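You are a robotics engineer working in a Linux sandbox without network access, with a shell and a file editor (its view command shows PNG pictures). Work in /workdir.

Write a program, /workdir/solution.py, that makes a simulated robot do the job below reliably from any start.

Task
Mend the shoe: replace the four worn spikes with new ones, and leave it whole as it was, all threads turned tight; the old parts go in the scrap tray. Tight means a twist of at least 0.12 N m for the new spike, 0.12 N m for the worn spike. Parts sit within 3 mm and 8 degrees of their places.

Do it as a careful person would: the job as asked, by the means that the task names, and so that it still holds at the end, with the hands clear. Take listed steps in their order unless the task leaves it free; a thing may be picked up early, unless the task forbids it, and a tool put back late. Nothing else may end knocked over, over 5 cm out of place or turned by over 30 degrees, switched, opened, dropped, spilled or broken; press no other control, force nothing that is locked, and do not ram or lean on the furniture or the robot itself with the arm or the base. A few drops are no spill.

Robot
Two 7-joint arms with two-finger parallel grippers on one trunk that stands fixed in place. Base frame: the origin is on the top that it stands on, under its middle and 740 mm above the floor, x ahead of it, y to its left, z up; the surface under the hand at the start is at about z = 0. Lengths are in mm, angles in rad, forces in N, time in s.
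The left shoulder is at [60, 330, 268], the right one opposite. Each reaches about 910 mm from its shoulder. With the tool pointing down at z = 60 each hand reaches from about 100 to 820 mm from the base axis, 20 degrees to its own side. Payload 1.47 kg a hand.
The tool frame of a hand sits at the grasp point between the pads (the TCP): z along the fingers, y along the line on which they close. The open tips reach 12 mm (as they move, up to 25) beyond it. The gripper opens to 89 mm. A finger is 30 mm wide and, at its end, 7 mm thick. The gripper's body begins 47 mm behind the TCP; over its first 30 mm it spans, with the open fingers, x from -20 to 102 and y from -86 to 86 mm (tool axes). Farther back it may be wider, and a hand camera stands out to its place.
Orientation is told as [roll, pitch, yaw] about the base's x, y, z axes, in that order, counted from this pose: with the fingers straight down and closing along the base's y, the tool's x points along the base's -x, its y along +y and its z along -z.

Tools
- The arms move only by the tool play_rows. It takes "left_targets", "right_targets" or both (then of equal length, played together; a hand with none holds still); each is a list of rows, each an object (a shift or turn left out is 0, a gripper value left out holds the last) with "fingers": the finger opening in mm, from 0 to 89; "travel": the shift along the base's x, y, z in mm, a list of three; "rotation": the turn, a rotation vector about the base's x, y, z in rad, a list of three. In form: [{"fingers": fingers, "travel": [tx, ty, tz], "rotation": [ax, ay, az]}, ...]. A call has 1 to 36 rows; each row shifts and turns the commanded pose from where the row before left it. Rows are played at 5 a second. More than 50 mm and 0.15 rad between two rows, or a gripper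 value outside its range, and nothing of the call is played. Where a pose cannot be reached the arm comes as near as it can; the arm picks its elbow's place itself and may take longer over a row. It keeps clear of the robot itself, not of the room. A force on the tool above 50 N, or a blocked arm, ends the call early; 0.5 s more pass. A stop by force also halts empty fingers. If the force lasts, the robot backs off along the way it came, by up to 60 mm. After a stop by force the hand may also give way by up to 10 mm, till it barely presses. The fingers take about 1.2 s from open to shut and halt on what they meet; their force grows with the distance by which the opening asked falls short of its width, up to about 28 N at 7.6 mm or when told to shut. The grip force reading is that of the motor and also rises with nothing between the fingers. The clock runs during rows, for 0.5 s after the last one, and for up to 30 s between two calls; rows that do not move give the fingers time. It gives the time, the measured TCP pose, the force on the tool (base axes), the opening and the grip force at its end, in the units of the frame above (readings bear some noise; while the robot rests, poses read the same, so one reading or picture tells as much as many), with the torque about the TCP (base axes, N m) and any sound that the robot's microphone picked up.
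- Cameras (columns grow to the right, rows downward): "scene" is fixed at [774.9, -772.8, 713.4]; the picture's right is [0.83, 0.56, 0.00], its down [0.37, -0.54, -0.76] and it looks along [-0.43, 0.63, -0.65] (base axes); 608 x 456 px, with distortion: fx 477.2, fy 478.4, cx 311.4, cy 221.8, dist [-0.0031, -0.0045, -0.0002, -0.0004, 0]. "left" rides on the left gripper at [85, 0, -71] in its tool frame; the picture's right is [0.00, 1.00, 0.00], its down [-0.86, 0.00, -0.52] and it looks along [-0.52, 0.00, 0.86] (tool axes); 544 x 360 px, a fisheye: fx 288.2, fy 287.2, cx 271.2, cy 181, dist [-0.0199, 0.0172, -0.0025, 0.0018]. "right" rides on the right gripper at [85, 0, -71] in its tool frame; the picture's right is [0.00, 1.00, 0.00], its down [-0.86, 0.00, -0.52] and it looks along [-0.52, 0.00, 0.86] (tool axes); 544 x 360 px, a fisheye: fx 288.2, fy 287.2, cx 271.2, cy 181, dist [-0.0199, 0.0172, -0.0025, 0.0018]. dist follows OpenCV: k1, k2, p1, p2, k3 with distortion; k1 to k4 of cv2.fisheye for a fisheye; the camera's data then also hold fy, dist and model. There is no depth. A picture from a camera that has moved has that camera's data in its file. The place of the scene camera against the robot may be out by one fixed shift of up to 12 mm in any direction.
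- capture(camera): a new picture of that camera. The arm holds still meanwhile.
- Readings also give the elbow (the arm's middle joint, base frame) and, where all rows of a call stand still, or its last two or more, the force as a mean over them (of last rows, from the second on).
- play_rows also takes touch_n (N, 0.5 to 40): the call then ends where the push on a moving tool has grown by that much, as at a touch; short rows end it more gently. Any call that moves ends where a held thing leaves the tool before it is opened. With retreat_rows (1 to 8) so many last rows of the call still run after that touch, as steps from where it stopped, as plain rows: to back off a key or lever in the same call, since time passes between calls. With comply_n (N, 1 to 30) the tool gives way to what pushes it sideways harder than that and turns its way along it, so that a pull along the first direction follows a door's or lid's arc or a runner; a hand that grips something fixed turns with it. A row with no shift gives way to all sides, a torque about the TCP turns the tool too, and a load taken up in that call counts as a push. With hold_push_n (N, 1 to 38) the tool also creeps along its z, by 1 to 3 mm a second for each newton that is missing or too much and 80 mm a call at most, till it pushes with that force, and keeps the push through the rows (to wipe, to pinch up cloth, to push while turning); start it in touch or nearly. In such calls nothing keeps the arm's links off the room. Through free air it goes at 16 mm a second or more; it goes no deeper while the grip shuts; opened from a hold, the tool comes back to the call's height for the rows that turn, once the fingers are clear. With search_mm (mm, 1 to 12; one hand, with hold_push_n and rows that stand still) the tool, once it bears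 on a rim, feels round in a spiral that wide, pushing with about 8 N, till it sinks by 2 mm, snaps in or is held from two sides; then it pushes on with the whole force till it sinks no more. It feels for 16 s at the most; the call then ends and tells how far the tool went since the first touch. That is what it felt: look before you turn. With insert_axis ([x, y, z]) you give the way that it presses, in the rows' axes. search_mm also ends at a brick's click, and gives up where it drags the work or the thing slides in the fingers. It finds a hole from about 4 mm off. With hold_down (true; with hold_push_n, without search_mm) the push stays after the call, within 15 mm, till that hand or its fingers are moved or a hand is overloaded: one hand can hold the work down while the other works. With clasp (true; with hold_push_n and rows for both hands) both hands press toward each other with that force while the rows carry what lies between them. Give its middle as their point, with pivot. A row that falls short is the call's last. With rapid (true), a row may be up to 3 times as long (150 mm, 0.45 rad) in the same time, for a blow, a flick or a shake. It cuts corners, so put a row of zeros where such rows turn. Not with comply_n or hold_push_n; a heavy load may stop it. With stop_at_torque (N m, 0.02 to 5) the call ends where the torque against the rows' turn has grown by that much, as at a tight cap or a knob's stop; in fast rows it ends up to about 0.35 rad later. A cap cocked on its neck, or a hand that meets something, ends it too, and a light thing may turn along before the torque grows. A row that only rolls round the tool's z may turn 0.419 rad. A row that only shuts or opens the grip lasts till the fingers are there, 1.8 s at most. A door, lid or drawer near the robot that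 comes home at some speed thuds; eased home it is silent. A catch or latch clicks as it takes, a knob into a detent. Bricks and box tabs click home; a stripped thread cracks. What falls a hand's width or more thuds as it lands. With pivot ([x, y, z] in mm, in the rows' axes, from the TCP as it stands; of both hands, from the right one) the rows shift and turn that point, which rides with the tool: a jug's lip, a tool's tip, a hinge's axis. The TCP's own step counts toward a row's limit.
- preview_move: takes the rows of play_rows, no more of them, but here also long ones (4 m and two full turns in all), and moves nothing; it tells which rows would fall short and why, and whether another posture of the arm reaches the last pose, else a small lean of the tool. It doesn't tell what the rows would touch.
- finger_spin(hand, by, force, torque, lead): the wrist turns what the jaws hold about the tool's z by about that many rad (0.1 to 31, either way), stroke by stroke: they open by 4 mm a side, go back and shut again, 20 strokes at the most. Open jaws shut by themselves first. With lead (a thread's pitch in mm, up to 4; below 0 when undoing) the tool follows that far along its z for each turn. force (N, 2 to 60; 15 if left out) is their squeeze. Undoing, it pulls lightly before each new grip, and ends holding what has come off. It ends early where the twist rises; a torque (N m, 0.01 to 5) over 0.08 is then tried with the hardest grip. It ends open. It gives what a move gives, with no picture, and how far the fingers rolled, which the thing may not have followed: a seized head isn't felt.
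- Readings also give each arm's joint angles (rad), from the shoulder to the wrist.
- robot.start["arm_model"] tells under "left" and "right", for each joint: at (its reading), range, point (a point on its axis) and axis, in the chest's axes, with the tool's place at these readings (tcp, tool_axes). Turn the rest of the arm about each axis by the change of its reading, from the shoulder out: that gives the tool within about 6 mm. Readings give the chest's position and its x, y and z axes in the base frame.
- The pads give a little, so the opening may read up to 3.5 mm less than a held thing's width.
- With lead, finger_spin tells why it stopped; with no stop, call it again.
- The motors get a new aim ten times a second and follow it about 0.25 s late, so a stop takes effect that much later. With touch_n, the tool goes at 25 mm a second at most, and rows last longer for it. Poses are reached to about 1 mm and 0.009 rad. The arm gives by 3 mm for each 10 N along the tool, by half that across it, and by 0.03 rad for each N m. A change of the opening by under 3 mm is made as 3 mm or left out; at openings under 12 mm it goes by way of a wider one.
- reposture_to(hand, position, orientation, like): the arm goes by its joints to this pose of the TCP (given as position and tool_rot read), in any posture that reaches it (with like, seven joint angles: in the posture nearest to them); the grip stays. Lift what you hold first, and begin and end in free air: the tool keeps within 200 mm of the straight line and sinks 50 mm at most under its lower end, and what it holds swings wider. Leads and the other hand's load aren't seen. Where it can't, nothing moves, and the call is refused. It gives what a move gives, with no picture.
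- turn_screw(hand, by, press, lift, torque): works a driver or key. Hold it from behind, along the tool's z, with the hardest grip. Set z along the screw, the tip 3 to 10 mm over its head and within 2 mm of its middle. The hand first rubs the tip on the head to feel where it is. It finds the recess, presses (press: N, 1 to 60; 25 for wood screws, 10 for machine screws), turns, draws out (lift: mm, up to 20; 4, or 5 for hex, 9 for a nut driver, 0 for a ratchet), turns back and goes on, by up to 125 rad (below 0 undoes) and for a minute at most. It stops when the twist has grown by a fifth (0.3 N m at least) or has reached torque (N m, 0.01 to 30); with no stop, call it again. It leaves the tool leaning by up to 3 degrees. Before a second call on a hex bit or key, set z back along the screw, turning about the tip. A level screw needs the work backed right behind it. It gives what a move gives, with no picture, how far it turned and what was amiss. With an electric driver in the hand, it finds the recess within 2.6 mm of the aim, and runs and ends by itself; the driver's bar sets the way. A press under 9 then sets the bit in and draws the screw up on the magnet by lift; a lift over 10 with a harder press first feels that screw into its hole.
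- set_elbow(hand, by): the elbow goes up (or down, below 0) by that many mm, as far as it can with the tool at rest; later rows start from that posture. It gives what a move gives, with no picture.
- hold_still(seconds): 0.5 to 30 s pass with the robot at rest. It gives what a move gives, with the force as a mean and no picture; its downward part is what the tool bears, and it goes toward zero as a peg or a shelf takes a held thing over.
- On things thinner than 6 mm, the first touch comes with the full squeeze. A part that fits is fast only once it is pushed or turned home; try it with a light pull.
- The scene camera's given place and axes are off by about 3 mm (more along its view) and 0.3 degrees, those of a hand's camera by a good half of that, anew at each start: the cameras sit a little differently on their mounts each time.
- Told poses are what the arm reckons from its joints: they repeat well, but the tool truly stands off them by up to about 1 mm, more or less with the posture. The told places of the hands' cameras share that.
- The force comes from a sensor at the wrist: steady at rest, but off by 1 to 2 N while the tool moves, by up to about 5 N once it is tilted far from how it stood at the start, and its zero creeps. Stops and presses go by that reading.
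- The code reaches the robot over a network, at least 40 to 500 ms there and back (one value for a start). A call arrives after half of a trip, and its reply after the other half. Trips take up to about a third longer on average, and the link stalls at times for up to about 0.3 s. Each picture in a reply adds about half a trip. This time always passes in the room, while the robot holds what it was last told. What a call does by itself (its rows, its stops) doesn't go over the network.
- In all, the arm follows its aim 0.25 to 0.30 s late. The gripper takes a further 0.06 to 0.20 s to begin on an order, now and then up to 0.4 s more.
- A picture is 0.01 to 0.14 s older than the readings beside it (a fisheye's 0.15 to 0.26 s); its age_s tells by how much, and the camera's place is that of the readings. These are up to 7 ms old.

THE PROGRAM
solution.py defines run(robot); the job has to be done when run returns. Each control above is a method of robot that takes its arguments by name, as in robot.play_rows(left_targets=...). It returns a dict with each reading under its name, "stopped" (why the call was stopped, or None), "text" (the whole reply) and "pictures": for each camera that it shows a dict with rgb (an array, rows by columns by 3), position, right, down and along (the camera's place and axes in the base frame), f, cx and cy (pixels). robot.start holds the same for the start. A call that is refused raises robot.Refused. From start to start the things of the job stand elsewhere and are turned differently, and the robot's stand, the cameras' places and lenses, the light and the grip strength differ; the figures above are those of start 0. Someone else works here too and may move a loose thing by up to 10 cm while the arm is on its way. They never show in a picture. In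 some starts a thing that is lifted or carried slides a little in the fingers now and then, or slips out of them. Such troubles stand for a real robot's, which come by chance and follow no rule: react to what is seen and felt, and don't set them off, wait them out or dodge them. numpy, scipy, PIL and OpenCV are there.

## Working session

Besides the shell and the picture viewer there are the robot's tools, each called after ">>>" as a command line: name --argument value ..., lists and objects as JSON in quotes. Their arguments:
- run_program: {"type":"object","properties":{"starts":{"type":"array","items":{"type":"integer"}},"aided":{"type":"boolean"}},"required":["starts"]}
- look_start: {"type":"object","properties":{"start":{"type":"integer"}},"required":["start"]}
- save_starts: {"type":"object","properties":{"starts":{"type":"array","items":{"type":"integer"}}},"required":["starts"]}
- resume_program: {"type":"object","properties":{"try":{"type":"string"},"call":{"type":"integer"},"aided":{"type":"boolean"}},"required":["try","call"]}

Start 0 reads:
time: 0.0
left_position: [391.6, -10.5, 396.3]
left_tool_rot: [0.0, 0.0, 0.0]
left_force: [0.0, 0.0, 0.0]
left_torque: [0.0, 0.0, 0.0]
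left_grip_width: 88.8
left_grasp_force: 0.0
left_joint angles: [0.71, 0.019, 0.089, 1.534, -0.002, 1.588, -2.34]
left_elbow: [101.1, 289.1, 560.0]
right_position: [376.5, -433.9, 372.7]
right_tool_rot: [0.002, 0.002, -0.002]
right_force: [0.0, 0.0, 0.0]
right_torque: [0.0, 0.0, 0.0]
right_grip_width: 88.8
right_grasp_force: 0.0
right_joint angles: [-0.995, -0.555, 0.473, 2.066, 0.244, 1.581, 2.562]
right_elbow: [17.1, -220.8, 542.0]
chest position: [-0.1, -0.0, 268.1]
chest axes: [[1.0, -0.0002, 0.0], [0.0002, 1.0, 0.0], [0.0, 0.0, 1.0]]
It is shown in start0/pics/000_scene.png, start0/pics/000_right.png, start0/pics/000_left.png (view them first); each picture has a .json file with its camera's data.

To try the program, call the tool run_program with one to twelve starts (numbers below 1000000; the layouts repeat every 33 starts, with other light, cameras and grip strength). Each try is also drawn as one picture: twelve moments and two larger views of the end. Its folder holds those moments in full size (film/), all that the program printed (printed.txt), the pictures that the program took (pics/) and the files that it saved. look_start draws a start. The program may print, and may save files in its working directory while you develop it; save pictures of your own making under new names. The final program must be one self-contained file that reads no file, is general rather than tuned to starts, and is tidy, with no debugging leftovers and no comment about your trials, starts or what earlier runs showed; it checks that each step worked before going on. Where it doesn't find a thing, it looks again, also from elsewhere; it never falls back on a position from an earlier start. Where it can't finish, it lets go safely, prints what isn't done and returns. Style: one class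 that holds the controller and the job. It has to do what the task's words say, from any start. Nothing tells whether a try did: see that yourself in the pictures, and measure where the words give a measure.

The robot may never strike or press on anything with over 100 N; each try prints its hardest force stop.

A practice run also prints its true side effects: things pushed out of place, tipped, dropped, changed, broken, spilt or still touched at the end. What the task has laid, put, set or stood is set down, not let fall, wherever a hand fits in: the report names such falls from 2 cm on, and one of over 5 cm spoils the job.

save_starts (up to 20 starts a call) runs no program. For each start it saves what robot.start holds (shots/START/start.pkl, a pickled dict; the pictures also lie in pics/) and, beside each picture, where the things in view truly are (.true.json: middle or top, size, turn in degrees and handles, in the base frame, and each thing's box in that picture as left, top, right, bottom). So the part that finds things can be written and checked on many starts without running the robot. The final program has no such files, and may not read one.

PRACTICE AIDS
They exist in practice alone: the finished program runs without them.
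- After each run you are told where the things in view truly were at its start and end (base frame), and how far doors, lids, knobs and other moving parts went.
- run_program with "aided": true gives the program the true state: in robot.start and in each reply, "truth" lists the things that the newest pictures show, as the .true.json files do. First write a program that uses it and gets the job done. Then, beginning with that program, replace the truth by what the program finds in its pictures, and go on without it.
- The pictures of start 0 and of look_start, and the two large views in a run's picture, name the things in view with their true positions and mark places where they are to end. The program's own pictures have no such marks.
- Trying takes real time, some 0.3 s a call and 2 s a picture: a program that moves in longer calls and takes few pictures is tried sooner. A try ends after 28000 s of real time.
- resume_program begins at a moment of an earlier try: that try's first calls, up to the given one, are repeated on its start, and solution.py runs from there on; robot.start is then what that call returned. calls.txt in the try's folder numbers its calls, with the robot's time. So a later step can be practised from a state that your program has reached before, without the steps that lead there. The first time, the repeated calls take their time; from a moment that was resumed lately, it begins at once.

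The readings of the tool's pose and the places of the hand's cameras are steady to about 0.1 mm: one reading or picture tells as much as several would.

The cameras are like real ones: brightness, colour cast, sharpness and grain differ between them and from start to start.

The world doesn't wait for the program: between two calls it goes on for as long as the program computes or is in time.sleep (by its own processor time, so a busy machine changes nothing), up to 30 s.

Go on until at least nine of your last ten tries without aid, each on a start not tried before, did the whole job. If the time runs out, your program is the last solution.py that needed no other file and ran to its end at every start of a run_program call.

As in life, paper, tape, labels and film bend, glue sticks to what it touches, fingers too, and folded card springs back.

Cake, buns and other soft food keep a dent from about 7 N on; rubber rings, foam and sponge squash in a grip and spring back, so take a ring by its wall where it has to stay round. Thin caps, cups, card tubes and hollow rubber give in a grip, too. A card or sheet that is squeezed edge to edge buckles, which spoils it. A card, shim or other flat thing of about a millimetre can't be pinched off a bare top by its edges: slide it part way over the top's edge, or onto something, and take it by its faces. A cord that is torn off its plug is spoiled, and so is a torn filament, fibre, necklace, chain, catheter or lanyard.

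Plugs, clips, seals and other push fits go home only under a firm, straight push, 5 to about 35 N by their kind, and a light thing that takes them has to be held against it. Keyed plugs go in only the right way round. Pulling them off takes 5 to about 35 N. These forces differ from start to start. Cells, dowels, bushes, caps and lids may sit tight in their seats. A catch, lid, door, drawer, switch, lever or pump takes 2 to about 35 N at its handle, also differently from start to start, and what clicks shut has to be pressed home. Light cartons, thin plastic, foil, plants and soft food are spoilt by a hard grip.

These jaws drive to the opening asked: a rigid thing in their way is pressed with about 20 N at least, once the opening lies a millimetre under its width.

```bash
cd /workdir; ls -laR . | head -50; cat start0/pics/*.json; nproc; free -g; python3 -c "import cv2, scipy, numpy; print(cv2.__version__, scipy.__version__, numpy.__version__)"
```

```text
.:
total 16
drwxr-xr-x  4 agent agent 4096 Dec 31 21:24 .
drwxr-xr-x 22 root  root  4096 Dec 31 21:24 ..
drwxr-xr-x  2 agent agent 4096 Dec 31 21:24 pics
drwxr-xr-x  3 agent agent 4096 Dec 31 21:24 start0

./pics:
total 8
drwxr-xr-x 2 agent agent 4096 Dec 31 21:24 .
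drwxr-xr-x 4 agent agent 4096 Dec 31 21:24 ..

./start0:
total 12
drwxr-xr-x 3 agent agent 4096 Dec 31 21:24 .
drwxr-xr-x 4 agent agent 4096 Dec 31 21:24 ..
drwxr-xr-x 2 agent agent 4096 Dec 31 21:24 pics

./start0/pics:
total 904
drwxr-xr-x 2 agent agent   4096 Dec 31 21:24 .
drwxr-xr-x 3 agent agent   4096 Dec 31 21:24 ..
-rw-r--r-- 1 agent agent    269 Jan  1  1970 000_left.json
-rw-r--r-- 1 agent agent 274530 Jan  1  1970 000_left.png
-rw-r--r-- 1 agent agent    269 Jan  1  1970 000_right.json
-rw-r--r-- 1 agent agent 231184 Jan  1  1970 000_right.png
-rw-r--r-- 1 agent agent    274 Jan  1  1970 000_scene.json
-rw-r--r-- 1 agent agent 392311 Jan  1  1970 000_scene.png
{"position": [306.4, -10.3, 466.8], "right": [-0.0009, 1.0, 0.0002], "down": [0.8564, 0.0007, 0.5162], "along": [0.5162, 0.0006, -0.8564], "f": 288.2, "cx": 271.2, "cy": 181.0, "fy": 287.2, "dist": [-0.0199, 0.0172, -0.0025, 0.0018], "model": "fisheye", "age_s": 0.239}{"position": [292.1, -434.1, 443.2], "right": [0.0012, 1.0, 0.0018], "down": [0.8571, -0.002, 0.5152], "along": [0.5152, 0.0009, -0.8571], "f": 288.2, "cx": 271.2, "cy": 181.0, "fy": 287.2, "dist": [-0.0199, 0.0172, -0.0025, 0.0018], "model": "fisheye", "age_s": 0.189}{"position": [774.9, -772.8, 713.4], "right": [0.826, 0.5636, 0.0], "down": [0.3667, -0.5374, -0.7595], "along": [-0.428, 0.6273, -0.6506], "f": 477.2, "cx": 311.4, "cy": 221.8, "fy": 478.4, "dist": [-0.0031, -0.0045, -0.0002, -0.0004, 0], "model": "radial", "age_s": 0.121}2
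               total        used        free      shared  buff/cache   available
Mem:               3           0           3           0           0           3
Swap:              0           0           0
4.12.0 1.16.1 2.3.5
```

View /workdir/start0/pics/000_scene.png

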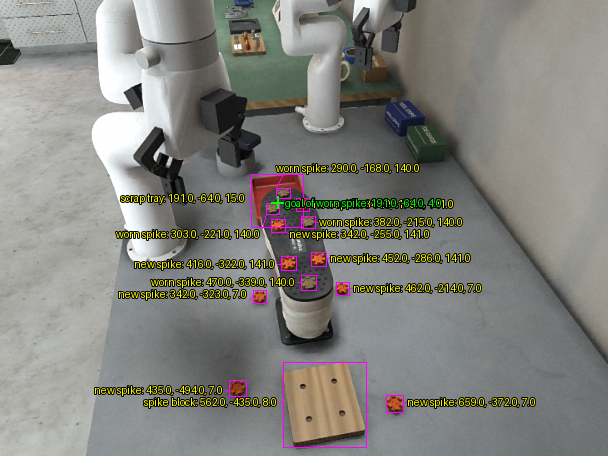

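View /workdir/start0/pics/000_right.png

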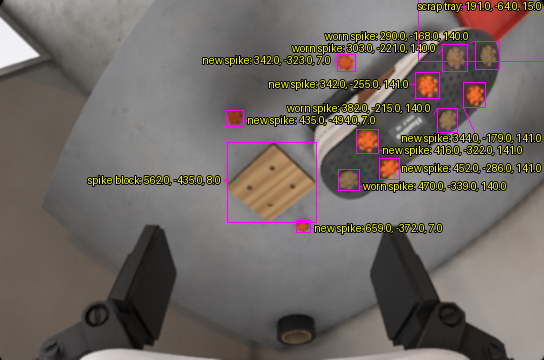

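View /workdir/start0/pics/000_left.png

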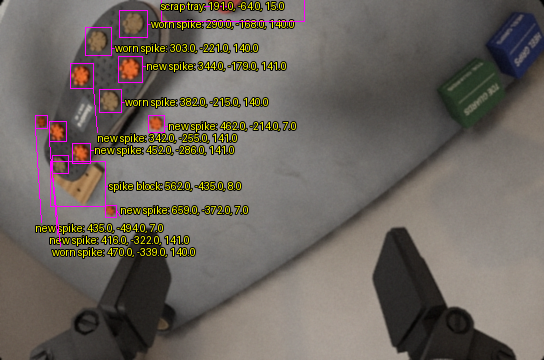

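>>> save_starts --starts '[0,1,2,3,4,5,6,7,8,9,10,11,12,13,14,15,16,17,18,19]'

```text
shots/0: start.pkl, pics/000_scene.true.json, pics/000_right.true.json, pics/000_left.true.json
shots/1: start.pkl, pics/000_scene.true.json, pics/000_right.true.json, pics/000_left.true.json
shots/2: start.pkl, pics/000_scene.true.json, pics/000_right.true.json, pics/000_left.true.json
shots/3: start.pkl, pics/000_scene.true.json, pics/000_right.true.json, pics/000_left.true.json
shots/4: start.pkl, pics/000_scene.true.json, pics/000_right.true.json, pics/000_left.true.json
shots/5: start.pkl, pics/000_scene.true.json, pics/000_right.true.json, pics/000_left.true.json
shots/6: start.pkl, pics/000_scene.true.json, pics/000_right.true.json, pics/000_left.true.json
shots/7: start.pkl, pics/000_scene.true.json, pics/000_right.true.json, pics/000_left.true.json
shots/8: start.pkl, pics/000_scene.true.json, pics/000_right.true.json, pics/000_left.true.json
shots/9: start.pkl, pics/000_scene.true.json, pics/000_right.true.json, pics/000_left.true.json
shots/10: start.pkl, pics/000_scene.true.json, pics/000_right.true.json, pics/000_left.true.json
shots/11: start.pkl, pics/000_scene.true.json, pics/000_right.true.json, pics/000_left.true.json
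shots/12: start.pkl, pics/000_scene.true.json, pics/000_right.true.json, pics/000_left.true.json
shots/13: start.pkl, pics/000_scene.true.json, pics/000_right.true.json, pics/000_left.true.json
shots/14: start.pkl, pics/000_scene.true.json, pics/000_right.true.json, pics/000_left.true.json
shots/15: start.pkl, pics/000_scene.true.json, pics/000_right.true.json, pics/000_left.true.json
shots/16: start.pkl, pics/000_scene.true.json, pics/000_right.true.json, pics/000_left.true.json
shots/17: start.pkl, pics/000_scene.true.json, pics/000_right.true.json, pics/000_left.true.json
shots/18: start.pkl, pics/000_scene.true.json, pics/000_right.true.json, pics/000_left.true.json
shots/19: start.pkl, pics/000_scene.true.json, pics/000_right.true.json, pics/000_left.true.json
```

>>> save_starts --starts '[20,21,22,23,24,25,26,27,28,29,30,31,32]'

```text
shots/20: start.pkl, pics/000_scene.true.json, pics/000_right.true.json, pics/000_left.true.json
shots/21: start.pkl, pics/000_scene.true.json, pics/000_right.true.json, pics/000_left.true.json
shots/22: start.pkl, pics/000_scene.true.json, pics/000_right.true.json, pics/000_left.true.json
shots/23: start.pkl, pics/000_scene.true.json, pics/000_right.true.json, pics/000_left.true.json
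shots/24: start.pkl, pics/000_scene.true.json, pics/000_right.true.json, pics/000_left.true.json
shots/25: start.pkl, pics/000_scene.true.json, pics/000_right.true.json, pics/000_left.true.json
shots/26: start.pkl, pics/000_scene.true.json, pics/000_right.true.json, pics/000_left.true.json
shots/27: start.pkl, pics/000_scene.true.json, pics/000_right.true.json, pics/000_left.true.json
shots/28: start.pkl, pics/000_scene.true.json, pics/000_right.true.json, pics/000_left.true.json
shots/29: start.pkl, pics/000_scene.true.json, pics/000_right.true.json, pics/000_left.true.json
shots/30: start.pkl, pics/000_scene.true.json, pics/000_right.true.json, pics/000_left.true.json
shots/31: start.pkl, pics/000_scene.true.json, pics/000_right.true.json, pics/000_left.true.json
shots/32: start.pkl, pics/000_scene.true.json, pics/000_right.true.json, pics/000_left.true.json
```

```bash
cd /workdir; ls shots/0 shots/0/pics; cat shots/0/pics/000_scene.true.json; python3 -c "
import pickle
d=pickle.load(open('shots/0/start.pkl','rb'))
for k,v in d.items():
    if k=='pictures':
        for c,p in v.items(): print(c,{a:(b if a!='rgb' else b.shape) for a,b in p.items()})
    else: print(repr(k),v)
"
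```

```text
shots/0:
pics
start.pkl

shots/0/pics:
000_left.json
000_left.png
000_left.true.json
000_right.json
000_right.png
000_right.true.json
000_scene.json
000_scene.png
000_scene.true.json
{"time_s": 0.0, "things": [{"name": "new spike", "centre": [659.0, -372.0, 7.0], "size": [25.0, 25.0, 14.0], "yaw": 9.0, "tilt": 0, "foot_top_z": [0.0, 15.0], "box": [386, 395, 403, 412]}, {"name": "new spike", "centre": [342.0, -323.0, 7.0], "size": [25.0, 25.0, 14.0], "yaw": -84.0, "tilt": 0, "foot_top_z": [0.0, 15.0], "box": [253, 290, 266, 303]}, {"name": "new spike", "centre": [344.0, -179.0, 141.0], "size": [25.0, 25.0, 14.0], "yaw": -45.0, "tilt": 0, "foot_top_z": [134.0, 148.0], "box": [296, 198, 309, 211]}, {"name": "new spike", "centre": [342.0, -255.0, 141.0], "size": [25.0, 25.0, 14.0], "yaw": -45.0, "tilt": 0, "foot_top_z": [134.0, 148.0], "box": [271, 219, 285, 232]}, {"name": "new spike", "centre": [435.0, -494.0, 7.0], "size": [25.0, 25.0, 14.0], "yaw": -92.0, "tilt": 0, "foot_top_z": [0.0, 15.0], "box": [229, 380, 246, 396]}, {"name": "new spike", "centre": [416.0, -322.0, 141.0], "size": [25.0, 25.0, 14.0], "yaw": -45.0, "tilt": 0, "foot_top_z": [134.0, 148.0], "box": [281, 256, 296, 270]}, {"name": "new spike", "centre": [452.0, -286.0, 141.0], "size": [25.0, 25.0, 14.0], "yaw": -45.0, "tilt": 0, "foot_top_z": [134.0, 148.0], "box": [311, 252, 326, 266]}, {"name": "new spike", "centre": [462.0, -214.0, 7.0], "size": [25.0, 25.0, 14.0], "yaw": -110.0, "tilt": 0, "foot_top_z": [0.0, 15.0], "box": [336, 282, 349, 295]}, {"name": "worn spike", "centre": [290.0, -168.0, 140.0], "size": [25.0, 25.0, 12.0], "yaw": -45.0, "tilt": 0, "foot_top_z": [134.0, 146.0], "box": [276, 188, 290, 198]}, {"name": "worn spike", "centre": [303.0, -221.0, 140.0], "size": [25.0, 25.0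, 12.0], "yaw": -45.0, "tilt": 0, "foot_top_z": [134.0, 146.0], "box": [266, 203, 279, 214]}, {"name": "worn spike", "centre": [382.0, -215.0, 140.0], "size": [25.0, 25.0, 12.0], "yaw": -45.0, "tilt": 0, "foot_top_z": [134.0, 146.0], "box": [301, 216, 315, 228]}, {"name": "worn spike", "centre": [470.0, -339.0, 140.0], "size": [25.0, 25.0, 12.0], "yaw": -45.0, "tilt": 0, "foot_top_z": [134.0, 146.0], "box": [301, 275, 316, 290]}, {"name": "scrap", "top": [191.0, -64.0, 4.0], "size": [154.0, 114.0], "yaw": -45.0}, {"name": "spike block", "centre": [562.0, -435.0, 8.0], "size": [120.0, 110.0, 16.0], "yaw": -45.0, "tilt": 0, "foot_top_z": [0.0, 16.0], "box": [283, 362, 366, 447]}, {"name": "scrap tray", "centre": [191.0, -64.0, 15.0], "size": [160.0, 120.0, 30.0], "yaw": -45.0, "tilt": 0, "foot_top_z": [0.0, 30.0], "box": [251, 174, 303, 227]}]}'stopped' None
'text' time: 0.0
left_position: [391.6, -10.5, 396.3]
left_tool_rot: [0.0, 0.0, 0.0]
left_force: [0.0, 0.0, 0.0]
left_torque: [0.0, 0.0, 0.0]
left_grip_width: 88.8
left_grasp_force: 0.0
left_joint angles: [0.71, 0.019, 0.089, 1.534, -0.002, 1.588, -2.34]
left_elbow: [101.1, 289.1, 560.0]
right_position: [376.5, -433.9, 372.7]
right_tool_rot: [0.002, 0.002, -0.002]
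right_force: [0.0, 0.0, 0.0]
right_torque: [0.0, 0.0, 0.0]
right_grip_width: 88.8
right_grasp_force: 0.0
right_joint angles: [-0.995, -0.555, 0.473, 2.066, 0.244, 1.581, 2.562]
right_elbow: [17.1, -220.8, 542.0]
chest position: [-0.1, -0.0, 268.1]
chest axes: [[1.0, -0.0002, 0.0], [0.0002, 1.0, 0.0], [0.0, 0.0, 1.0]]
'time' 0.0
'left_position' [391.6, -10.5, 396.3]
'left_tool_rot' [0.0, 0.0, 0.0]
'left_force' [0.0, 0.0, 0.0]
'left_torque' [0.0, 0.0, 0.0]
'left_grip_width' 88.8
'left_grasp_force' 0.0
'left_joint angles' [0.71, 0.019, 0.089, 1.534, -0.002, 1.588, -2.34]
'left_elbow' [101.1, 289.1, 560.0]
'right_position' [376.5, -433.9, 372.7]
'right_tool_rot' [0.002, 0.002, -0.002]
'right_force' [0.0, 0.0, 0.0]
'right_torque' [0.0, 0.0, 0.0]
'right_grip_width' 88.8
'right_grasp_force' 0.0
'right_joint angles' [-0.995, -0.555, 0.473, 2.066, 0.244, 1.581, 2.562]
'right_elbow' [17.1, -220.8, 542.0]
'chest position' [-0.1, -0.0, 268.1]
'chest axes' [[1.0, -0.0002, 0.0], [0.0002, 1.0, 0.0], [0.0, 0.0, 1.0]]
scene {'position': array([ 774.9, -772.8,  713.4]), 'right': array([0.826 , 0.5636, 0.    ]), 'down': array([ 0.3667, -0.5374, -0.7595]), 'along': array([-0.428 ,  0.6273, -0.6506]), 'f': 477.2, 'cx': 311.4, 'cy': 221.8, 'fy': 478.4, 'dist': array([-0.0031, -0.0045, -0.0002, -0.0004,  0.    ]), 'model': 'radial', 'age_s': 0.121, 'rgb': (456, 608, 3)}
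right {'position': array([ 292.1, -434.1,  443.2]), 'right': array([0.0012, 1.    , 0.0018]), 'down': array([ 0.8571, -0.002 ,  0.5152]), 'along': array([ 0.5152,  0.0009, -0.8571]), 'f': 288.2, 'cx': 271.2, 'cy': 181.0, 'fy': 287.2, 'dist': array([-0.0199,  0.0172, -0.0025,  0.0018]), 'model': 'fisheye', 'age_s': 0.189, 'rgb': (360, 544, 3)}
left {'position': array([306.4, -10.3, 466.8]), 'right': array([-9.e-04,  1.e+00,  2.e-04]), 'down': array([8.564e-01, 7.000e-04, 5.162e-01]), 'along': array([ 5.162e-01,  6.000e-04, -8.564e-01]), 'f': 288.2, 'cx': 271.2, 'cy': 181.0, 'fy': 287.2, 'dist': array([-0.0199,  0.0172, -0.0025,  0.0018]), 'model': 'fisheye', 'age_s': 0.239, 'rgb': (360, 544, 3)}
'arm_model' {'left': {'at': [0.71087, 0.01885, 0.08901, 1.53484, -0.00157, 1.58825, -2.34118], 'range': [[-3.05433, 3.05433], [-2.02458, 2.05949], [-3.05433, 3.05433], [-0.05236, 3.15905], [-3.05433, 3.05433], [-1.65806, 3.10669], [-3.05433, 3.05433]], 'point': [[60.0, 330.0, 0.0], [60.0, 330.0, 0.0], [64.2, 326.4, 293.0], [100.7, 288.8, 292.0], [338.5, 44.2, 375.4], [338.5, 44.2, 375.4], [391.5, -10.3, 278.4]], 'axis': [[0.0, 0.0, -1.0], [0.6525, 0.7578, 0.0], [-0.0142, 0.0123, -0.9998], [0.7172, 0.6968, -0.0017], [-0.6967, 0.7171, -0.0172], [0.7172, 0.6968, -0.0001], [0.0002, -0.0001, 1.0]], 'slides': [False, False, False, False, False, False, False], 'tcp': [391.4, -10.3, 128.6], 'tool_axes': [[-1.0, -0.0006, 0.0002], [-0.0006, 1.0, 0.0001], [-0.0002, 0.0001, -1.0]]}, 'right': {'at': [-0.99449, -0.55589, 0.47386, 2.06664, 0.24382, 1.58179, 2.56145], 'range': [[-3.05433, 3.05433], [-2.02458, 2.05949], [-3.05433, 3.05433], [-0.05236, 3.15905], [-3.05433, 3.05433], [-1.65806, 3.10669], [-3.05433, 3.05433]], 'point': [[60.0, -330.0, 0.0], [60.0, -330.0, 0.0], [-24.3, -200.4, 248.9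], [17.5, -220.6, 273.6], [313.4, -392.7, 351.8], [313.4, -392.7, 351.8], [376.7, -434.3, 254.6]], 'axis': [[0.0, 0.0, 1.0], [0.8384, 0.545, 0.0], [-0.2876, 0.4424, 0.8495], [0.5348, 0.81, -0.2408], [0.8357, -0.5492, 0.0088], [0.5492, 0.8357, 0.0006], [-0.0015, 0.0017, -1.0]], 'slides': [False, False, False, False, False, False, False], 'tcp': [376.5, -434.0, 104.8], 'tool_axes': [[-1.0, 0.0013, 0.0015], [0.0013, 1.0, 0.0017], [-0.0015, 0.0017, -1.0]]}}
```

```bash
cd /workdir; cat > sheet.py <<'E'
import sys, cv2, numpy as np
def sheet(files, out, cols=3, scale=1.0):
    ims=[cv2.imread(f) for f in files]
    ims=[cv2.resize(i,None,fx=scale,fy=scale,interpolation=cv2.INTER_AREA if scale<1 else cv2.INTER_CUBIC) for i in ims]
    h=max(i.shape[0] for i in ims); w=max(i.shape[1] for i in ims)
    rows=(len(ims)+cols-1)//cols
    S=np.zeros((rows*h,cols*w,3),np.uint8)
    for k,(i,f) in enumerate(zip(ims,files)):
        i=i.copy(); cv2.putText(i,f[-28:],(3,12),0,0.4,(0,255,255),1)
        S[k//cols*h:k//cols*h+i.shape[0],k%cols*w:k%cols*w+i.shape[1]]=i
    cv2.imwrite(out,S)
if __name__=='__main__':
    sheet(sys.argv[4:],sys.argv[1],int(sys.argv[2]),float(sys.argv[3]))
E
mkdir -p v; python3 sheet.py v/a.png 3 1 $(for i in 0 1 2 3 4 5 6 7 8; do echo shots/$i/pics/000_scene.png; done)
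python3 sheet.py v/b.png 4 0.75 $(for i in $(seq 9 20); do echo shots/$i/pics/000_scene.png; done)
python3 sheet.py v/c.png 4 0.75 $(for i in $(seq 21 32); do echo shots/$i/pics/000_scene.png; done)
python3 - <<'E'
import json,pickle
for s in range(33):
    th={}
    for c in ['scene','left','right']:
        for t in json.load(open(f'shots/{s}/pics/000_{c}.true.json'))['things']:
            th[(t['name'],tuple(t.get('centre',t.get('top'))))]=t
    d=pickle.load(open(f'shots/{s}/start.pkl','rb'))
    print('==',s,d['left_position'],d['right_position'],d['left_tool_rot'],d['pictures']['scene']['position'])
    names=sorted(set(k[0] for k in th))
    for n in names:
        if n=='scrap':continue
        L=[t for k,t in th.items() if k[0]==n]
        print('  ',n,L[0]['size'],[(*[int(x) for x in t.get('centre',t.get('top'))],int(t['yaw']))+((t['tilt'],) if t.get('tilt') else ()) for t in L])
E
```

```text
== 0 [391.6, -10.5, 396.3] [376.5, -433.9, 372.7] [0.0, 0.0, 0.0] [ 774.9 -772.8  713.4]
   new spike [25.0, 25.0, 14.0] [(659, -372, 7, 9), (342, -323, 7, -84), (344, -179, 141, -45), (342, -255, 141, -45), (435, -494, 7, -92), (416, -322, 141, -45), (452, -286, 141, -45), (462, -214, 7, -110)]
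   scrap tray [160.0, 120.0, 30.0] [(191, -64, 15, -45)]
   spike block [120.0, 110.0, 16.0] [(562, -435, 8, -45)]
   worn spike [25.0, 25.0, 12.0] [(290, -168, 140, -45), (303, -221, 140, -45), (382, -215, 140, -45), (470, -339, 140, -45)]
== 1 [384.0, -75.5, 385.2] [367.6, -471.4, 349.7] [0.0, 0.0, 0.0] [ 893.  -617.2  663.5]
   new spike [25.0, 25.0, 14.0] [(556, -417, 7, 179), (434, -142, 7, 98), (274, -108, 141, -45), (271, -184, 141, -45), (262, -281, 7, 147), (346, -251, 141, -45), (382, -215, 141, -45), (462, -452, 7, 29)]
   scrap tray [160.0, 120.0, 30.0] [(173, -63, 15, -177)]
   spike block [120.0, 110.0, 16.0] [(491, -364, 8, -45)]
   worn spike [25.0, 25.0, 12.0] [(219, -98, 140, -45), (232, -150, 140, -45), (311, -144, 140, -45), (399, -268, 140, -45)]
== 2 [386.5, -63.9, 303.0] [425.8, -462.9, 417.9] [0.0, 0.0, 0.0] [ 694.1 -613.2  890.2]
   new spike [25.0, 25.0, 14.0] [(437, -463, 7, 53), (507, -503, 7, 155), (344, -179, 141, -45), (342, -255, 141, -45), (265, -281, 7, 68), (416, -322, 141, -45), (452, -286, 141, -45), (390, -380, 7, -148)]
   scrap tray [160.0, 120.0, 30.0] [(203, -122, 15, 45)]
   spike block [120.0, 110.0, 16.0] [(562, -435, 8, -45)]
   worn spike [25.0, 25.0, 12.0] [(290, -168, 140, -45), (303, -221, 140, -45), (382, -215, 140, -45), (470, -339, 140, -45)]
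== 3 [391.4, -7.2, 401.0] [355.5, -532.8, 358.4] [0.0, 0.0, 0.0] [ 832.3 -514.4  887.8]
   new spike [25.0, 25.0, 14.0] [(560, -299, 7, -9), (636, -365, 7, -109), (309, -144, 141, -45), (307, -219, 141, -45), (570, -506, 7, -42), (381, -286, 141, -45), (417, -250, 141, -45), (508, -499, 7, -41)]
   spike block [120.0, 110.0, 16.0] [(527, -400, 8, -45)]
   worn spike [25.0, 25.0, 12.0] [(255, -133, 140, -45), (267, -185, 140, -45), (346, -180, 140, -45), (435, -303, 140, -45)]
== 4 [391.0, -26.9, 369.3] [325.1, -404.0, 375.2] [0.0, 0.0, 0.0] [ 669.2 -662.   875.3]
   new spike [25.0, 25.0, 14.0] [(455, -233, 7, 47), (317, -366, 7, -12), (238, -144, 141, -45), (236, -219, 141, -45), (349, -458, 7, -100), (310, -286, 141, -45), (346, -250, 141, -45), (545, -473, 7, -151)]
   spike block [120.0, 110.0, 16.0] [(456, -400, 8, -45)]
   worn spike [25.0, 25.0, 12.0] [(184, -133, 140, -45), (197, -185, 140, -45), (276, -180, 140, -45), (364, -303, 140, -45)]
== 5 [385.7, -67.1, 331.3] [333.4, -388.8, 348.0] [0.0, 0.0, 0.0] [ 799.3 -155.7  931.3]
   new spike [25.0, 25.0, 14.0] [(121, -199, 7, 150), (191, -287, 7, 136), (363, -316, 141, 135), (365, -240, 141, 135), (389, -154, 7, 123), (291, -173, 141, 135), (255, -209, 141, 135), (262, -18, 7, -158)]
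   scrap tray [160.0, 120.0, 30.0] [(498, -377, 15, -4)]
   spike block [120.0, 110.0, 16.0] [(145, -60, 8, 135)]
   worn spike [25.0, 25.0, 12.0] [(417, -327, 140, 135), (405, -274, 140, 135), (325, -280, 140, 135), (237, -156, 140, 135)]
== 6 [389.2, -42.8, 326.3] [325.0, -459.4, 427.3] [0.002, 0.0, 0.0] [ 750.9 -645.   830.1]
   new spike [25.0, 25.0, 14.0] [(100, 54, 7, 169), (305, -117, 7, -15), (363, -316, 141, 135), (365, -240, 141, 135), (417, -202, 7, 46), (291, -173, 141, 135), (255, -209, 141, 135), (286, -55, 7, 102)]
   scrap tray [160.0, 120.0, 30.0] [(471, -404, 15, -31)]
   spike block [120.0, 110.0, 16.0] [(145, -60, 8, 135)]
   worn spike [25.0, 25.0, 12.0] [(417, -327, 140, 135), (405, -274, 140, 135), (325, -280, 140, 135), (237, -156, 140, 135)]
== 7 [384.2, -71.0, 347.6] [356.0, -492.6, 406.5] [0.0, 0.001, -0.002] [ 862.6 -806.2 1048.8]
   new spike [25.0, 25.0, 14.0] [(400, -218, 7, -167), (221, -63, 11, -108, 51), (292, -316, 141, 135), (294, -240, 141, 135), (310, -170, 7, 99), (220, -173, 141, 135), (184, -209, 141, 135), (74, -180, 7, 33)]
   scrap tray [160.0, 120.0, 30.0] [(374, -408, 15, -142)]
   spike block [120.0, 110.0, 16.0] [(146, -38, 8, 130)]
   worn spike [25.0, 25.0, 12.0] [(347, -327, 140, 135), (334, -274, 140, 135), (255, -280, 140, 135), (166, -156, 140, 135)]
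== 8 [390.7, -24.9, 356.7] [292.3, -260.7, 426.7] [0.002, 0.002, 0.0] [ 546.4 -598.6  812.6]
   new spike [25.0, 25.0, 14.0] [(351, -76, 7, 118), (380, -368, 7, 16), (274, -108, 141, -45), (271, -184, 141, -45), (571, -139, 7, -136), (346, -251, 141, -45), (382, -215, 141, -45), (263, -238, 7, -165)]
   scrap tray [160.0, 120.0, 30.0] [(172, -47, 15, 17)]
   spike block [120.0, 110.0, 16.0] [(524, -220, 8, -76)]
   worn spike [25.0, 25.0, 12.0] [(219, -98, 140, -45), (232, -150, 140, -45), (311, -144, 140, -45), (399, -268, 140, -45)]
== 9 [391.5, -18.8, 416.4] [347.2, -495.9, 415.9] [-0.002, 0.0, 0.0] [ -20.6 -771.5  812.9]
   new spike [25.0, 25.0, 14.0] [(588, -336, 7, -159), (592, -527, 7, 19), (344, -179, 141, -45), (342, -255, 141, -45), (484, -504, 7, 92), (416, -322, 141, -45), (452, -286, 141, -45), (620, -366, 7, 52)]
   scrap tray [160.0, 120.0, 30.0] [(278, -128, 15, 75)]
   worn spike [25.0, 25.0, 12.0] [(290, -168, 140, -45), (303, -221, 140, -45), (382, -215, 140, -45), (470, -339, 140, -45)]
== 10 [463.1, -7.3, 327.4] [305.9, -438.0, 383.4] [0.002, 0.002, -0.002] [ 670.  -838.4 1186.4]
   new spike [25.0, 25.0, 14.0] [(451, -185, 7, -76), (410, -133, 7, -132), (274, -108, 141, -45), (271, -184, 141, -45), (301, -301, 7, -167), (346, -251, 141, -45), (382, -215, 141, -45), (626, -365, 7, -63)]
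   scrap tray [160.0, 120.0, 30.0] [(176, -30, 15, 142)]
   spike block [120.0, 110.0, 16.0] [(491, -364, 8, -45)]
   worn spike [25.0, 25.0, 12.0] [(219, -98, 140, -45), (232, -150, 140, -45), (311, -144, 140, -45), (399, -268, 140, -45)]
== 11 [388.0, -53.8, 302.7] [347.9, -382.2, 421.8] [0.0, 0.0, -0.002] [ 772.2 -621.9  816.8]
   new spike [25.0, 25.0, 14.0] [(437, -441, 7, 170), (616, -384, 7, 137), (274, -108, 141, -45), (271, -184, 141, -45), (484, -487, 7, -127), (346, -251, 141, -45), (382, -215, 141, -45), (303, -371, 7, 132)]
   scrap tray [160.0, 120.0, 30.0] [(175, -71, 15, -65)]
   spike block [120.0, 110.0, 16.0] [(369, -407, 8, -43)]
   worn spike [25.0, 25.0, 12.0] [(219, -98, 140, -45), (232, -150, 140, -45), (311, -144, 140, -45), (399, -268, 140, -45)]
== 12 [462.6, -21.4, 324.0] [363.2, -402.9, 409.2] [0.002, 0.002, 0.0] [ 899.9 -311.1  880.1]
   new spike [25.0, 25.0, 14.0] [(356, -403, 7, -13), (662, -369, 7, 114), (344, -179, 141, -45), (342, -255, 141, -45), (560, -321, 7, -18), (416, -322, 141, -45), (452, -286, 141, -45), (517, -244, 7, -65)]
   scrap tray [160.0, 120.0, 30.0] [(246, -106, 15, 175)]
   spike block [120.0, 110.0, 16.0] [(562, -435, 8, -45)]
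   worn spike [25.0, 25.0, 12.0] [(290, -168, 140, -45), (303, -221, 140, -45), (382, -215, 140, -45), (470, -339, 140, -45)]
== 13 [353.7, 448.9, 408.1] [315.9, 55.7, 413.9] [0.002, 0.0, 0.002] [354.6 904.4 763.6]
   new spike [25.0, 25.0, 14.0] [(144, 78, 7, -168), (262, -73, 7, 4), (267, 380, 141, -90), (212, 328, 141, -90), (123, 0, 7, -100), (217, 228, 141, -90), (268, 228, 141, -90), (302, 161, 7, -84)]
   scrap tray [160.0, 120.0, 30.0] [(224, 520, 15, -88)]
   spike block [120.0, 110.0, 16.0] [(314, 85, 8, -88)]
   worn spike [25.0, 25.0, 12.0] [(236, 426, 140, -90), (208, 380, 140, -90), (268, 328, 140, -90), (243, 178, 140, -90)]
== 14 [390.3, -35.5, 325.3] [306.1, -445.6, 407.4] [0.0, 0.0, 0.0] [ 710.3 -629.   928. ]
   new spike [25.0, 25.0, 14.0] [(510, -561, 7, -5), (595, -453, 7, 48), (274, -179, 141, -45), (271, -255, 141, -45), (286, -371, 7, 10), (346, -322, 141, -45), (382, -286, 141, -45), (373, -153, 7, -65)]
   scrap tray [160.0, 120.0, 30.0] [(152, -142, 15, -173)]
   spike block [120.0, 110.0, 16.0] [(491, -435, 8, -45)]
   worn spike [25.0, 25.0, 12.0] [(219, -168, 140, -45), (232, -221, 140, -45), (311, -215, 140, -45), (399, -339, 140, -45)]
== 15 [391.5, -6.0, 374.9] [347.1, -463.6, 414.1] [0.0, 0.0, 0.0] [ 628.8 -498.4  878.6]
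   new spike [25.0, 25.0, 14.0] [(185, -172, 7, -51), (235, -223, 7, 152), (274, -108, 141, -45), (271, -184, 141, -45), (503, -295, 7, 75), (346, -251, 141, -45), (382, -215, 141, -45), (413, -187, 7, -157)]
   scrap tray [160.0, 120.0, 30.0] [(187, -21, 15, 45)]
   spike block [120.0, 110.0, 16.0] [(462, -357, 8, -11)]
   worn spike [25.0, 25.0, 12.0] [(219, -98, 140, -45), (232, -150, 140, -45), (311, -144, 140, -45), (399, -268, 140, -45)]
== 16 [316.4, -48.2, 387.9] [326.5, -394.4, 357.4] [0.0, 0.0, -0.002] [ 726.  -756.7  846.5]
   new spike [25.0, 25.0, 14.0] [(679, -446, 7, -71), (430, -448, 7, 32), (344, -179, 141, -45), (342, -255, 141, -45), (470, -165, 7, -115), (416, -322, 141, -45), (452, -286, 141, -45), (516, -528, 7, 45)]
   scrap tray [160.0, 120.0, 30.0] [(191, -64, 15, -45)]
   spike block [120.0, 110.0, 16.0] [(562, -435, 8, -45)]
   worn spike [25.0, 25.0, 12.0] [(290, -168, 140, -45), (303, -221, 140, -45), (382, -215, 140, -45), (470, -339, 140, -45)]
== 17 [384.9, -73.6, 343.7] [385.0, -470.5, 415.0] [0.0, 0.0, 0.0] [ 965.5 -330.3  829.3]
   new spike [25.0, 25.0, 14.0] [(665, -409, 7, -157), (566, -287, 7, 20), (344, -179, 141, -45), (342, -255, 141, -45), (413, -126, 7, -60), (416, -322, 141, -45), (452, -286, 141, -45), (446, -446, 7, 169)]
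   scrap tray [160.0, 120.0, 30.0] [(228, -120, 15, 129)]
   spike block [120.0, 110.0, 16.0] [(562, -435, 8, -45)]
   worn spike [25.0, 25.0, 12.0] [(290, -168, 140, -45), (303, -221, 140, -45), (382, -215, 140, -45), (470, -339, 140, -45)]
== 18 [314.0, -62.2, 426.1] [360.5, -447.1, 413.3] [0.0, 0.0, 0.0] [ 157.8 -962.   753.3]
   new spike [25.0, 25.0, 14.0] [(362, -423, 7, 66), (340, -534, 7, -72), (267, -220, 141, -90), (212, -272, 141, -90), (217, -637, 7, 109), (217, -372, 141, -90), (268, -372, 141, -90), (307, -428, 7, 17)]
   scrap tray [160.0, 120.0, 30.0] [(224, -80, 15, 149)]
   spike block [120.0, 110.0, 16.0] [(240, -555, 8, -90)]
   worn spike [25.0, 25.0, 12.0] [(236, -174, 140, -90), (208, -220, 140, -90), (268, -272, 140, -90), (243, -422, 140, -90)]
== 19 [390.7, -26.0, 370.5] [314.5, -402.2, 385.9] [0.0, 0.0, 0.0] [  188.  -1189.5   936.2]
   new spike [25.0, 25.0, 14.0] [(358, -388, 7, 40), (527, -493, 7, 80), (274, -108, 141, -45), (271, -184, 141, -45), (240, -256, 7, 2), (346, -251, 141, -45), (382, -215, 141, -45), (455, -281, 7, 52)]
   scrap tray [160.0, 120.0, 30.0] [(190, -66, 15, 138)]
   spike block [120.0, 110.0, 16.0] [(491, -364, 8, -45)]
   worn spike [25.0, 25.0, 12.0] [(219, -98, 140, -45), (232, -150, 140, -45), (311, -144, 140, -45), (399, -268, 140, -45)]
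== 20 [335.1, 404.4, 350.7] [391.4, 14.2, 410.2] [0.0, 0.002, 0.0] [1051.2  819.   988.6]
   new spike [25.0, 25.0, 14.0] [(230, 62, 7, 5), (-38, 165, 7, -151, 180), (387, 292, 141, -135), (311, 294, 141, -135), (301, 134, 7, 175), (244, 220, 141, -135), (280, 184, 141, -135), (374, 223, 7, -175)]
   scrap tray [160.0, 120.0, 30.0] [(502, 446, 15, -135)]
   worn spike [25.0, 25.0, 12.0] [(397, 347, 140, -135), (345, 334, 140, -135), (351, 255, 140, -135), (227, 166, 140, -135)]
== 21 [317.2, -46.4, 401.6] [453.7, -486.1, 390.7] [0.003, -0.005, -0.007] [ 787.8 -585.2  818.4]
   new spike [25.0, 25.0, 14.0] [(449, -173, 7, 28), (534, -451, 7, 6), (274, -108, 141, -45), (271, -184, 141, -45), (494, -480, 7, -64), (346, -251, 141, -45), (382, -215, 141, -45), (422, -463, 7, -143)]
   scrap tray [160.0, 120.0, 30.0] [(194, -53, 15, 22)]
   spike block [120.0, 110.0, 16.0] [(491, -364, 8, -45)]
   worn spike [25.0, 25.0, 12.0] [(219, -98, 140, -45), (232, -150, 140, -45), (311, -144, 140, -45), (399, -268, 140, -45)]
== 22 [328.3, 325.4, 359.3] [462.2, 23.2, 352.5] [-0.002, 0.002, -0.002] [-76.1 510.2 897.4]
   new spike [25.0, 25.0, 14.0] [(118, -51, 7, 88), (89, -163, 7, -53), (217, 130, 141, -90), (162, 78, 141, -90), (69, 122, 7, 14), (167, -22, 141, -90), (218, -22, 141, -90), (272, -314, 11, -50, 51)]
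   scrap tray [160.0, 120.0, 30.0] [(218, 247, 15, 38)]
   worn spike [25.0, 25.0, 12.0] [(186, 176, 140, -90), (158, 130, 140, -90), (218, 78, 140, -90), (193, -72, 140, -90)]
== 23 [390.2, -30.2, 302.8] [321.6, -423.9, 386.1] [0.002, 0.002, -0.002] [ 697.  -664.8 1157.1]
   new spike [25.0, 25.0, 14.0] [(413, -130, 7, -122), (375, -382, 7, -83), (274, -108, 141, -45), (271, -184, 141, -45), (374, -97, 7, -136), (346, -251, 141, -45), (382, -215, 141, -45), (224, -281, 7, -56)]
   scrap tray [160.0, 120.0, 30.0] [(148, -38, 15, 52)]
   spike block [120.0, 110.0, 16.0] [(491, -364, 8, -45)]
   worn spike [25.0, 25.0, 12.0] [(219, -98, 140, -45), (232, -150, 140, -45), (311, -144, 140, -45), (399, -268, 140, -45)]
== 24 [315.2, -59.7, 426.6] [363.3, -527.9, 354.9] [0.002, 0.0, 0.002] [509.  437.1 760.7]
   new spike [25.0, 25.0, 14.0] [(327, -112, 7, -41), (268, -90, 7, 95), (363, -316, 141, 135), (365, -240, 141, 135), (115, -181, 7, 144), (291, -173, 141, 135), (255, -209, 141, 135), (125, 54, 7, 63)]
   scrap tray [160.0, 120.0, 30.0] [(516, -431, 15, 135)]
   worn spike [25.0, 25.0, 12.0] [(417, -327, 140, 135), (405, -274, 140, 135), (325, -280, 140, 135), (237, -156, 140, 135)]
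== 25 [324.5, 410.2, 378.6] [391.0, 17.9, 392.6] [-0.002, 0.002, -0.003] [ 401.6 -481.2  809.8]
   new spike [25.0, 25.0, 14.0] [(97, 168, 7, 55), (218, -225, 7, 9), (217, 230, 141, -90), (162, 178, 141, -90), (305, -68, 7, -146), (167, 78, 141, -90), (218, 78, 141, -90), (116, -193, 7, 5)]
   scrap tray [160.0, 120.0, 30.0] [(213, 368, 15, 100)]
   worn spike [25.0, 25.0, 12.0] [(186, 276, 140, -90), (158, 230, 140, -90), (218, 178, 140, -90), (193, 28, 140, -90)]
== 26 [456.3, 76.8, 385.7] [323.2, -330.7, 418.5] [0.0, 0.0, 0.0] [374.8 542.5 774.4]
   new spike [25.0, 25.0, 14.0] [(73, -184, 7, 81), (296, -250, 7, 30), (217, 30, 141, -90), (162, -22, 141, -90), (275, -361, 7, 172), (167, -122, 141, -90), (218, -122, 141, -90), (148, -209, 7, 98)]
   spike block [120.0, 110.0, 16.0] [(190, -305, 8, -90)]
   worn spike [25.0, 25.0, 12.0] [(186, 76, 140, -90), (158, 30, 140, -90), (218, -22, 140, -90), (193, -172, 140, -90)]
== 27 [388.0, -52.0, 303.2] [427.7, -476.1, 330.5] [0.0, 0.0, 0.0] [ 808.4 -512.6  813.2]
   new spike [25.0, 25.0, 14.0] [(364, -91, 7, 151), (597, -336, 7, 134), (274, -108, 141, -45), (271, -184, 141, -45), (218, -271, 7, -176), (346, -251, 141, -45), (382, -215, 141, -45), (436, -136, 7, -112)]
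   scrap tray [160.0, 120.0, 30.0] [(166, -57, 15, 101)]
   spike block [120.0, 110.0, 16.0] [(491, -364, 8, -45)]
   worn spike [25.0, 25.0, 12.0] [(219, -98, 140, -45), (232, -150, 140, -45), (311, -144, 140, -45), (399, -268, 140, -45)]
== 28 [317.0, 337.1, 419.0] [461.9, 24.7, 341.0] [0.0, 0.0, 0.0] [-243.8  348.9  844.1]
   new spike [25.0, 25.0, 14.0] [(169, 80, 7, 171), (120, -97, 7, -124), (387, 221, 141, -135), (311, 224, 141, -135), (383, -20, 7, -22), (244, 149, 141, -135), (280, 113, 141, -135), (81, 116, 7, -157)]
   scrap tray [160.0, 120.0, 30.0] [(478, 300, 15, -17)]
   spike block [120.0, 110.0, 16.0] [(290, -10, 8, -134)]
   worn spike [25.0, 25.0, 12.0] [(397, 276, 140, -135), (345, 263, 140, -135), (351, 184, 140, -135), (227, 96, 140, -135)]
== 29 [314.5, -59.7, 391.0] [319.3, -409.1, 405.1] [0.0, 0.0, 0.0] [  135.3 -1333.8   835.6]
   new spike [25.0, 25.0, 14.0] [(613, -326, 7, 99), (386, -344, 7, 39, 4), (344, -179, 141, -45), (342, -255, 141, -45), (694, -464, 7, -103), (416, -322, 141, -45), (452, -286, 141, -45), (549, -457, 7, 4)]
   scrap tray [160.0, 120.0, 30.0] [(191, -64, 15, -45)]
   spike block [120.0, 110.0, 16.0] [(468, -495, 8, -30)]
   worn spike [25.0, 25.0, 12.0] [(290, -168, 140, -45), (303, -221, 140, -45), (382, -215, 140, -45), (470, -339, 140, -45)]
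== 30 [391.2, -22.0, 421.0] [411.3, -437.3, 402.1] [0.0, 0.002, 0.0] [720.5 418.4 657.5]
   new spike [25.0, 25.0, 14.0] [(386, -177, 7, 126), (270, -24, 7, 140), (363, -316, 141, 135), (365, -240, 141, 135), (150, -204, 7, -94), (291, -173, 141, 135), (255, -209, 141, 135), (83, 29, 7, -94)]
   scrap tray [160.0, 120.0, 30.0] [(508, -350, 15, 60)]
   worn spike [25.0, 25.0, 12.0] [(417, -327, 140, 135), (405, -274, 140, 135), (325, -280, 140, 135), (237, -156, 140, 135)]
== 31 [385.1, -71.9, 372.2] [382.9, -514.8, 334.6] [0.0, 0.0, 0.0] [978.1 109.4 649.6]
   new spike [25.0, 25.0, 14.0] [(57, -144, 7, 24), (74, 46, 7, 6), (363, -316, 141, 135), (365, -240, 141, 135), (352, -119, 7, 130), (291, -173, 141, 135), (255, -209, 141, 135), (150, 27, 7, -129)]
   scrap tray [160.0, 120.0, 30.0] [(496, -362, 15, -149)]
   spike block [120.0, 110.0, 16.0] [(244, -18, 8, 113)]
   worn spike [25.0, 25.0, 12.0] [(417, -327, 140, 135), (405, -274, 140, 135), (325, -280, 140, 135), (237, -156, 140, 135)]
== 32 [318.2, -39.6, 387.8] [343.0, -394.1, 342.9] [0.0, 0.0, 0.0] [ 979.9 -668.   699.2]
   new spike [25.0, 25.0, 14.0] [(527, -330, 7, 46), (550, -581, 7, -79), (309, -214, 141, -45), (307, -290, 141, -45), (405, -183, 7, 123), (381, -357, 141, -45), (417, -321, 141, -45), (600, -393, 7, -93)]
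   scrap tray [160.0, 120.0, 30.0] [(216, -178, 15, -82)]
   spike block [120.0, 110.0, 16.0] [(555, -494, 8, -39)]
   worn spike [25.0, 25.0, 12.0] [(255, -204, 140, -45), (267, -256, 140, -45), (346, -250, 140, -45), (435, -374, 140, -45)]
```

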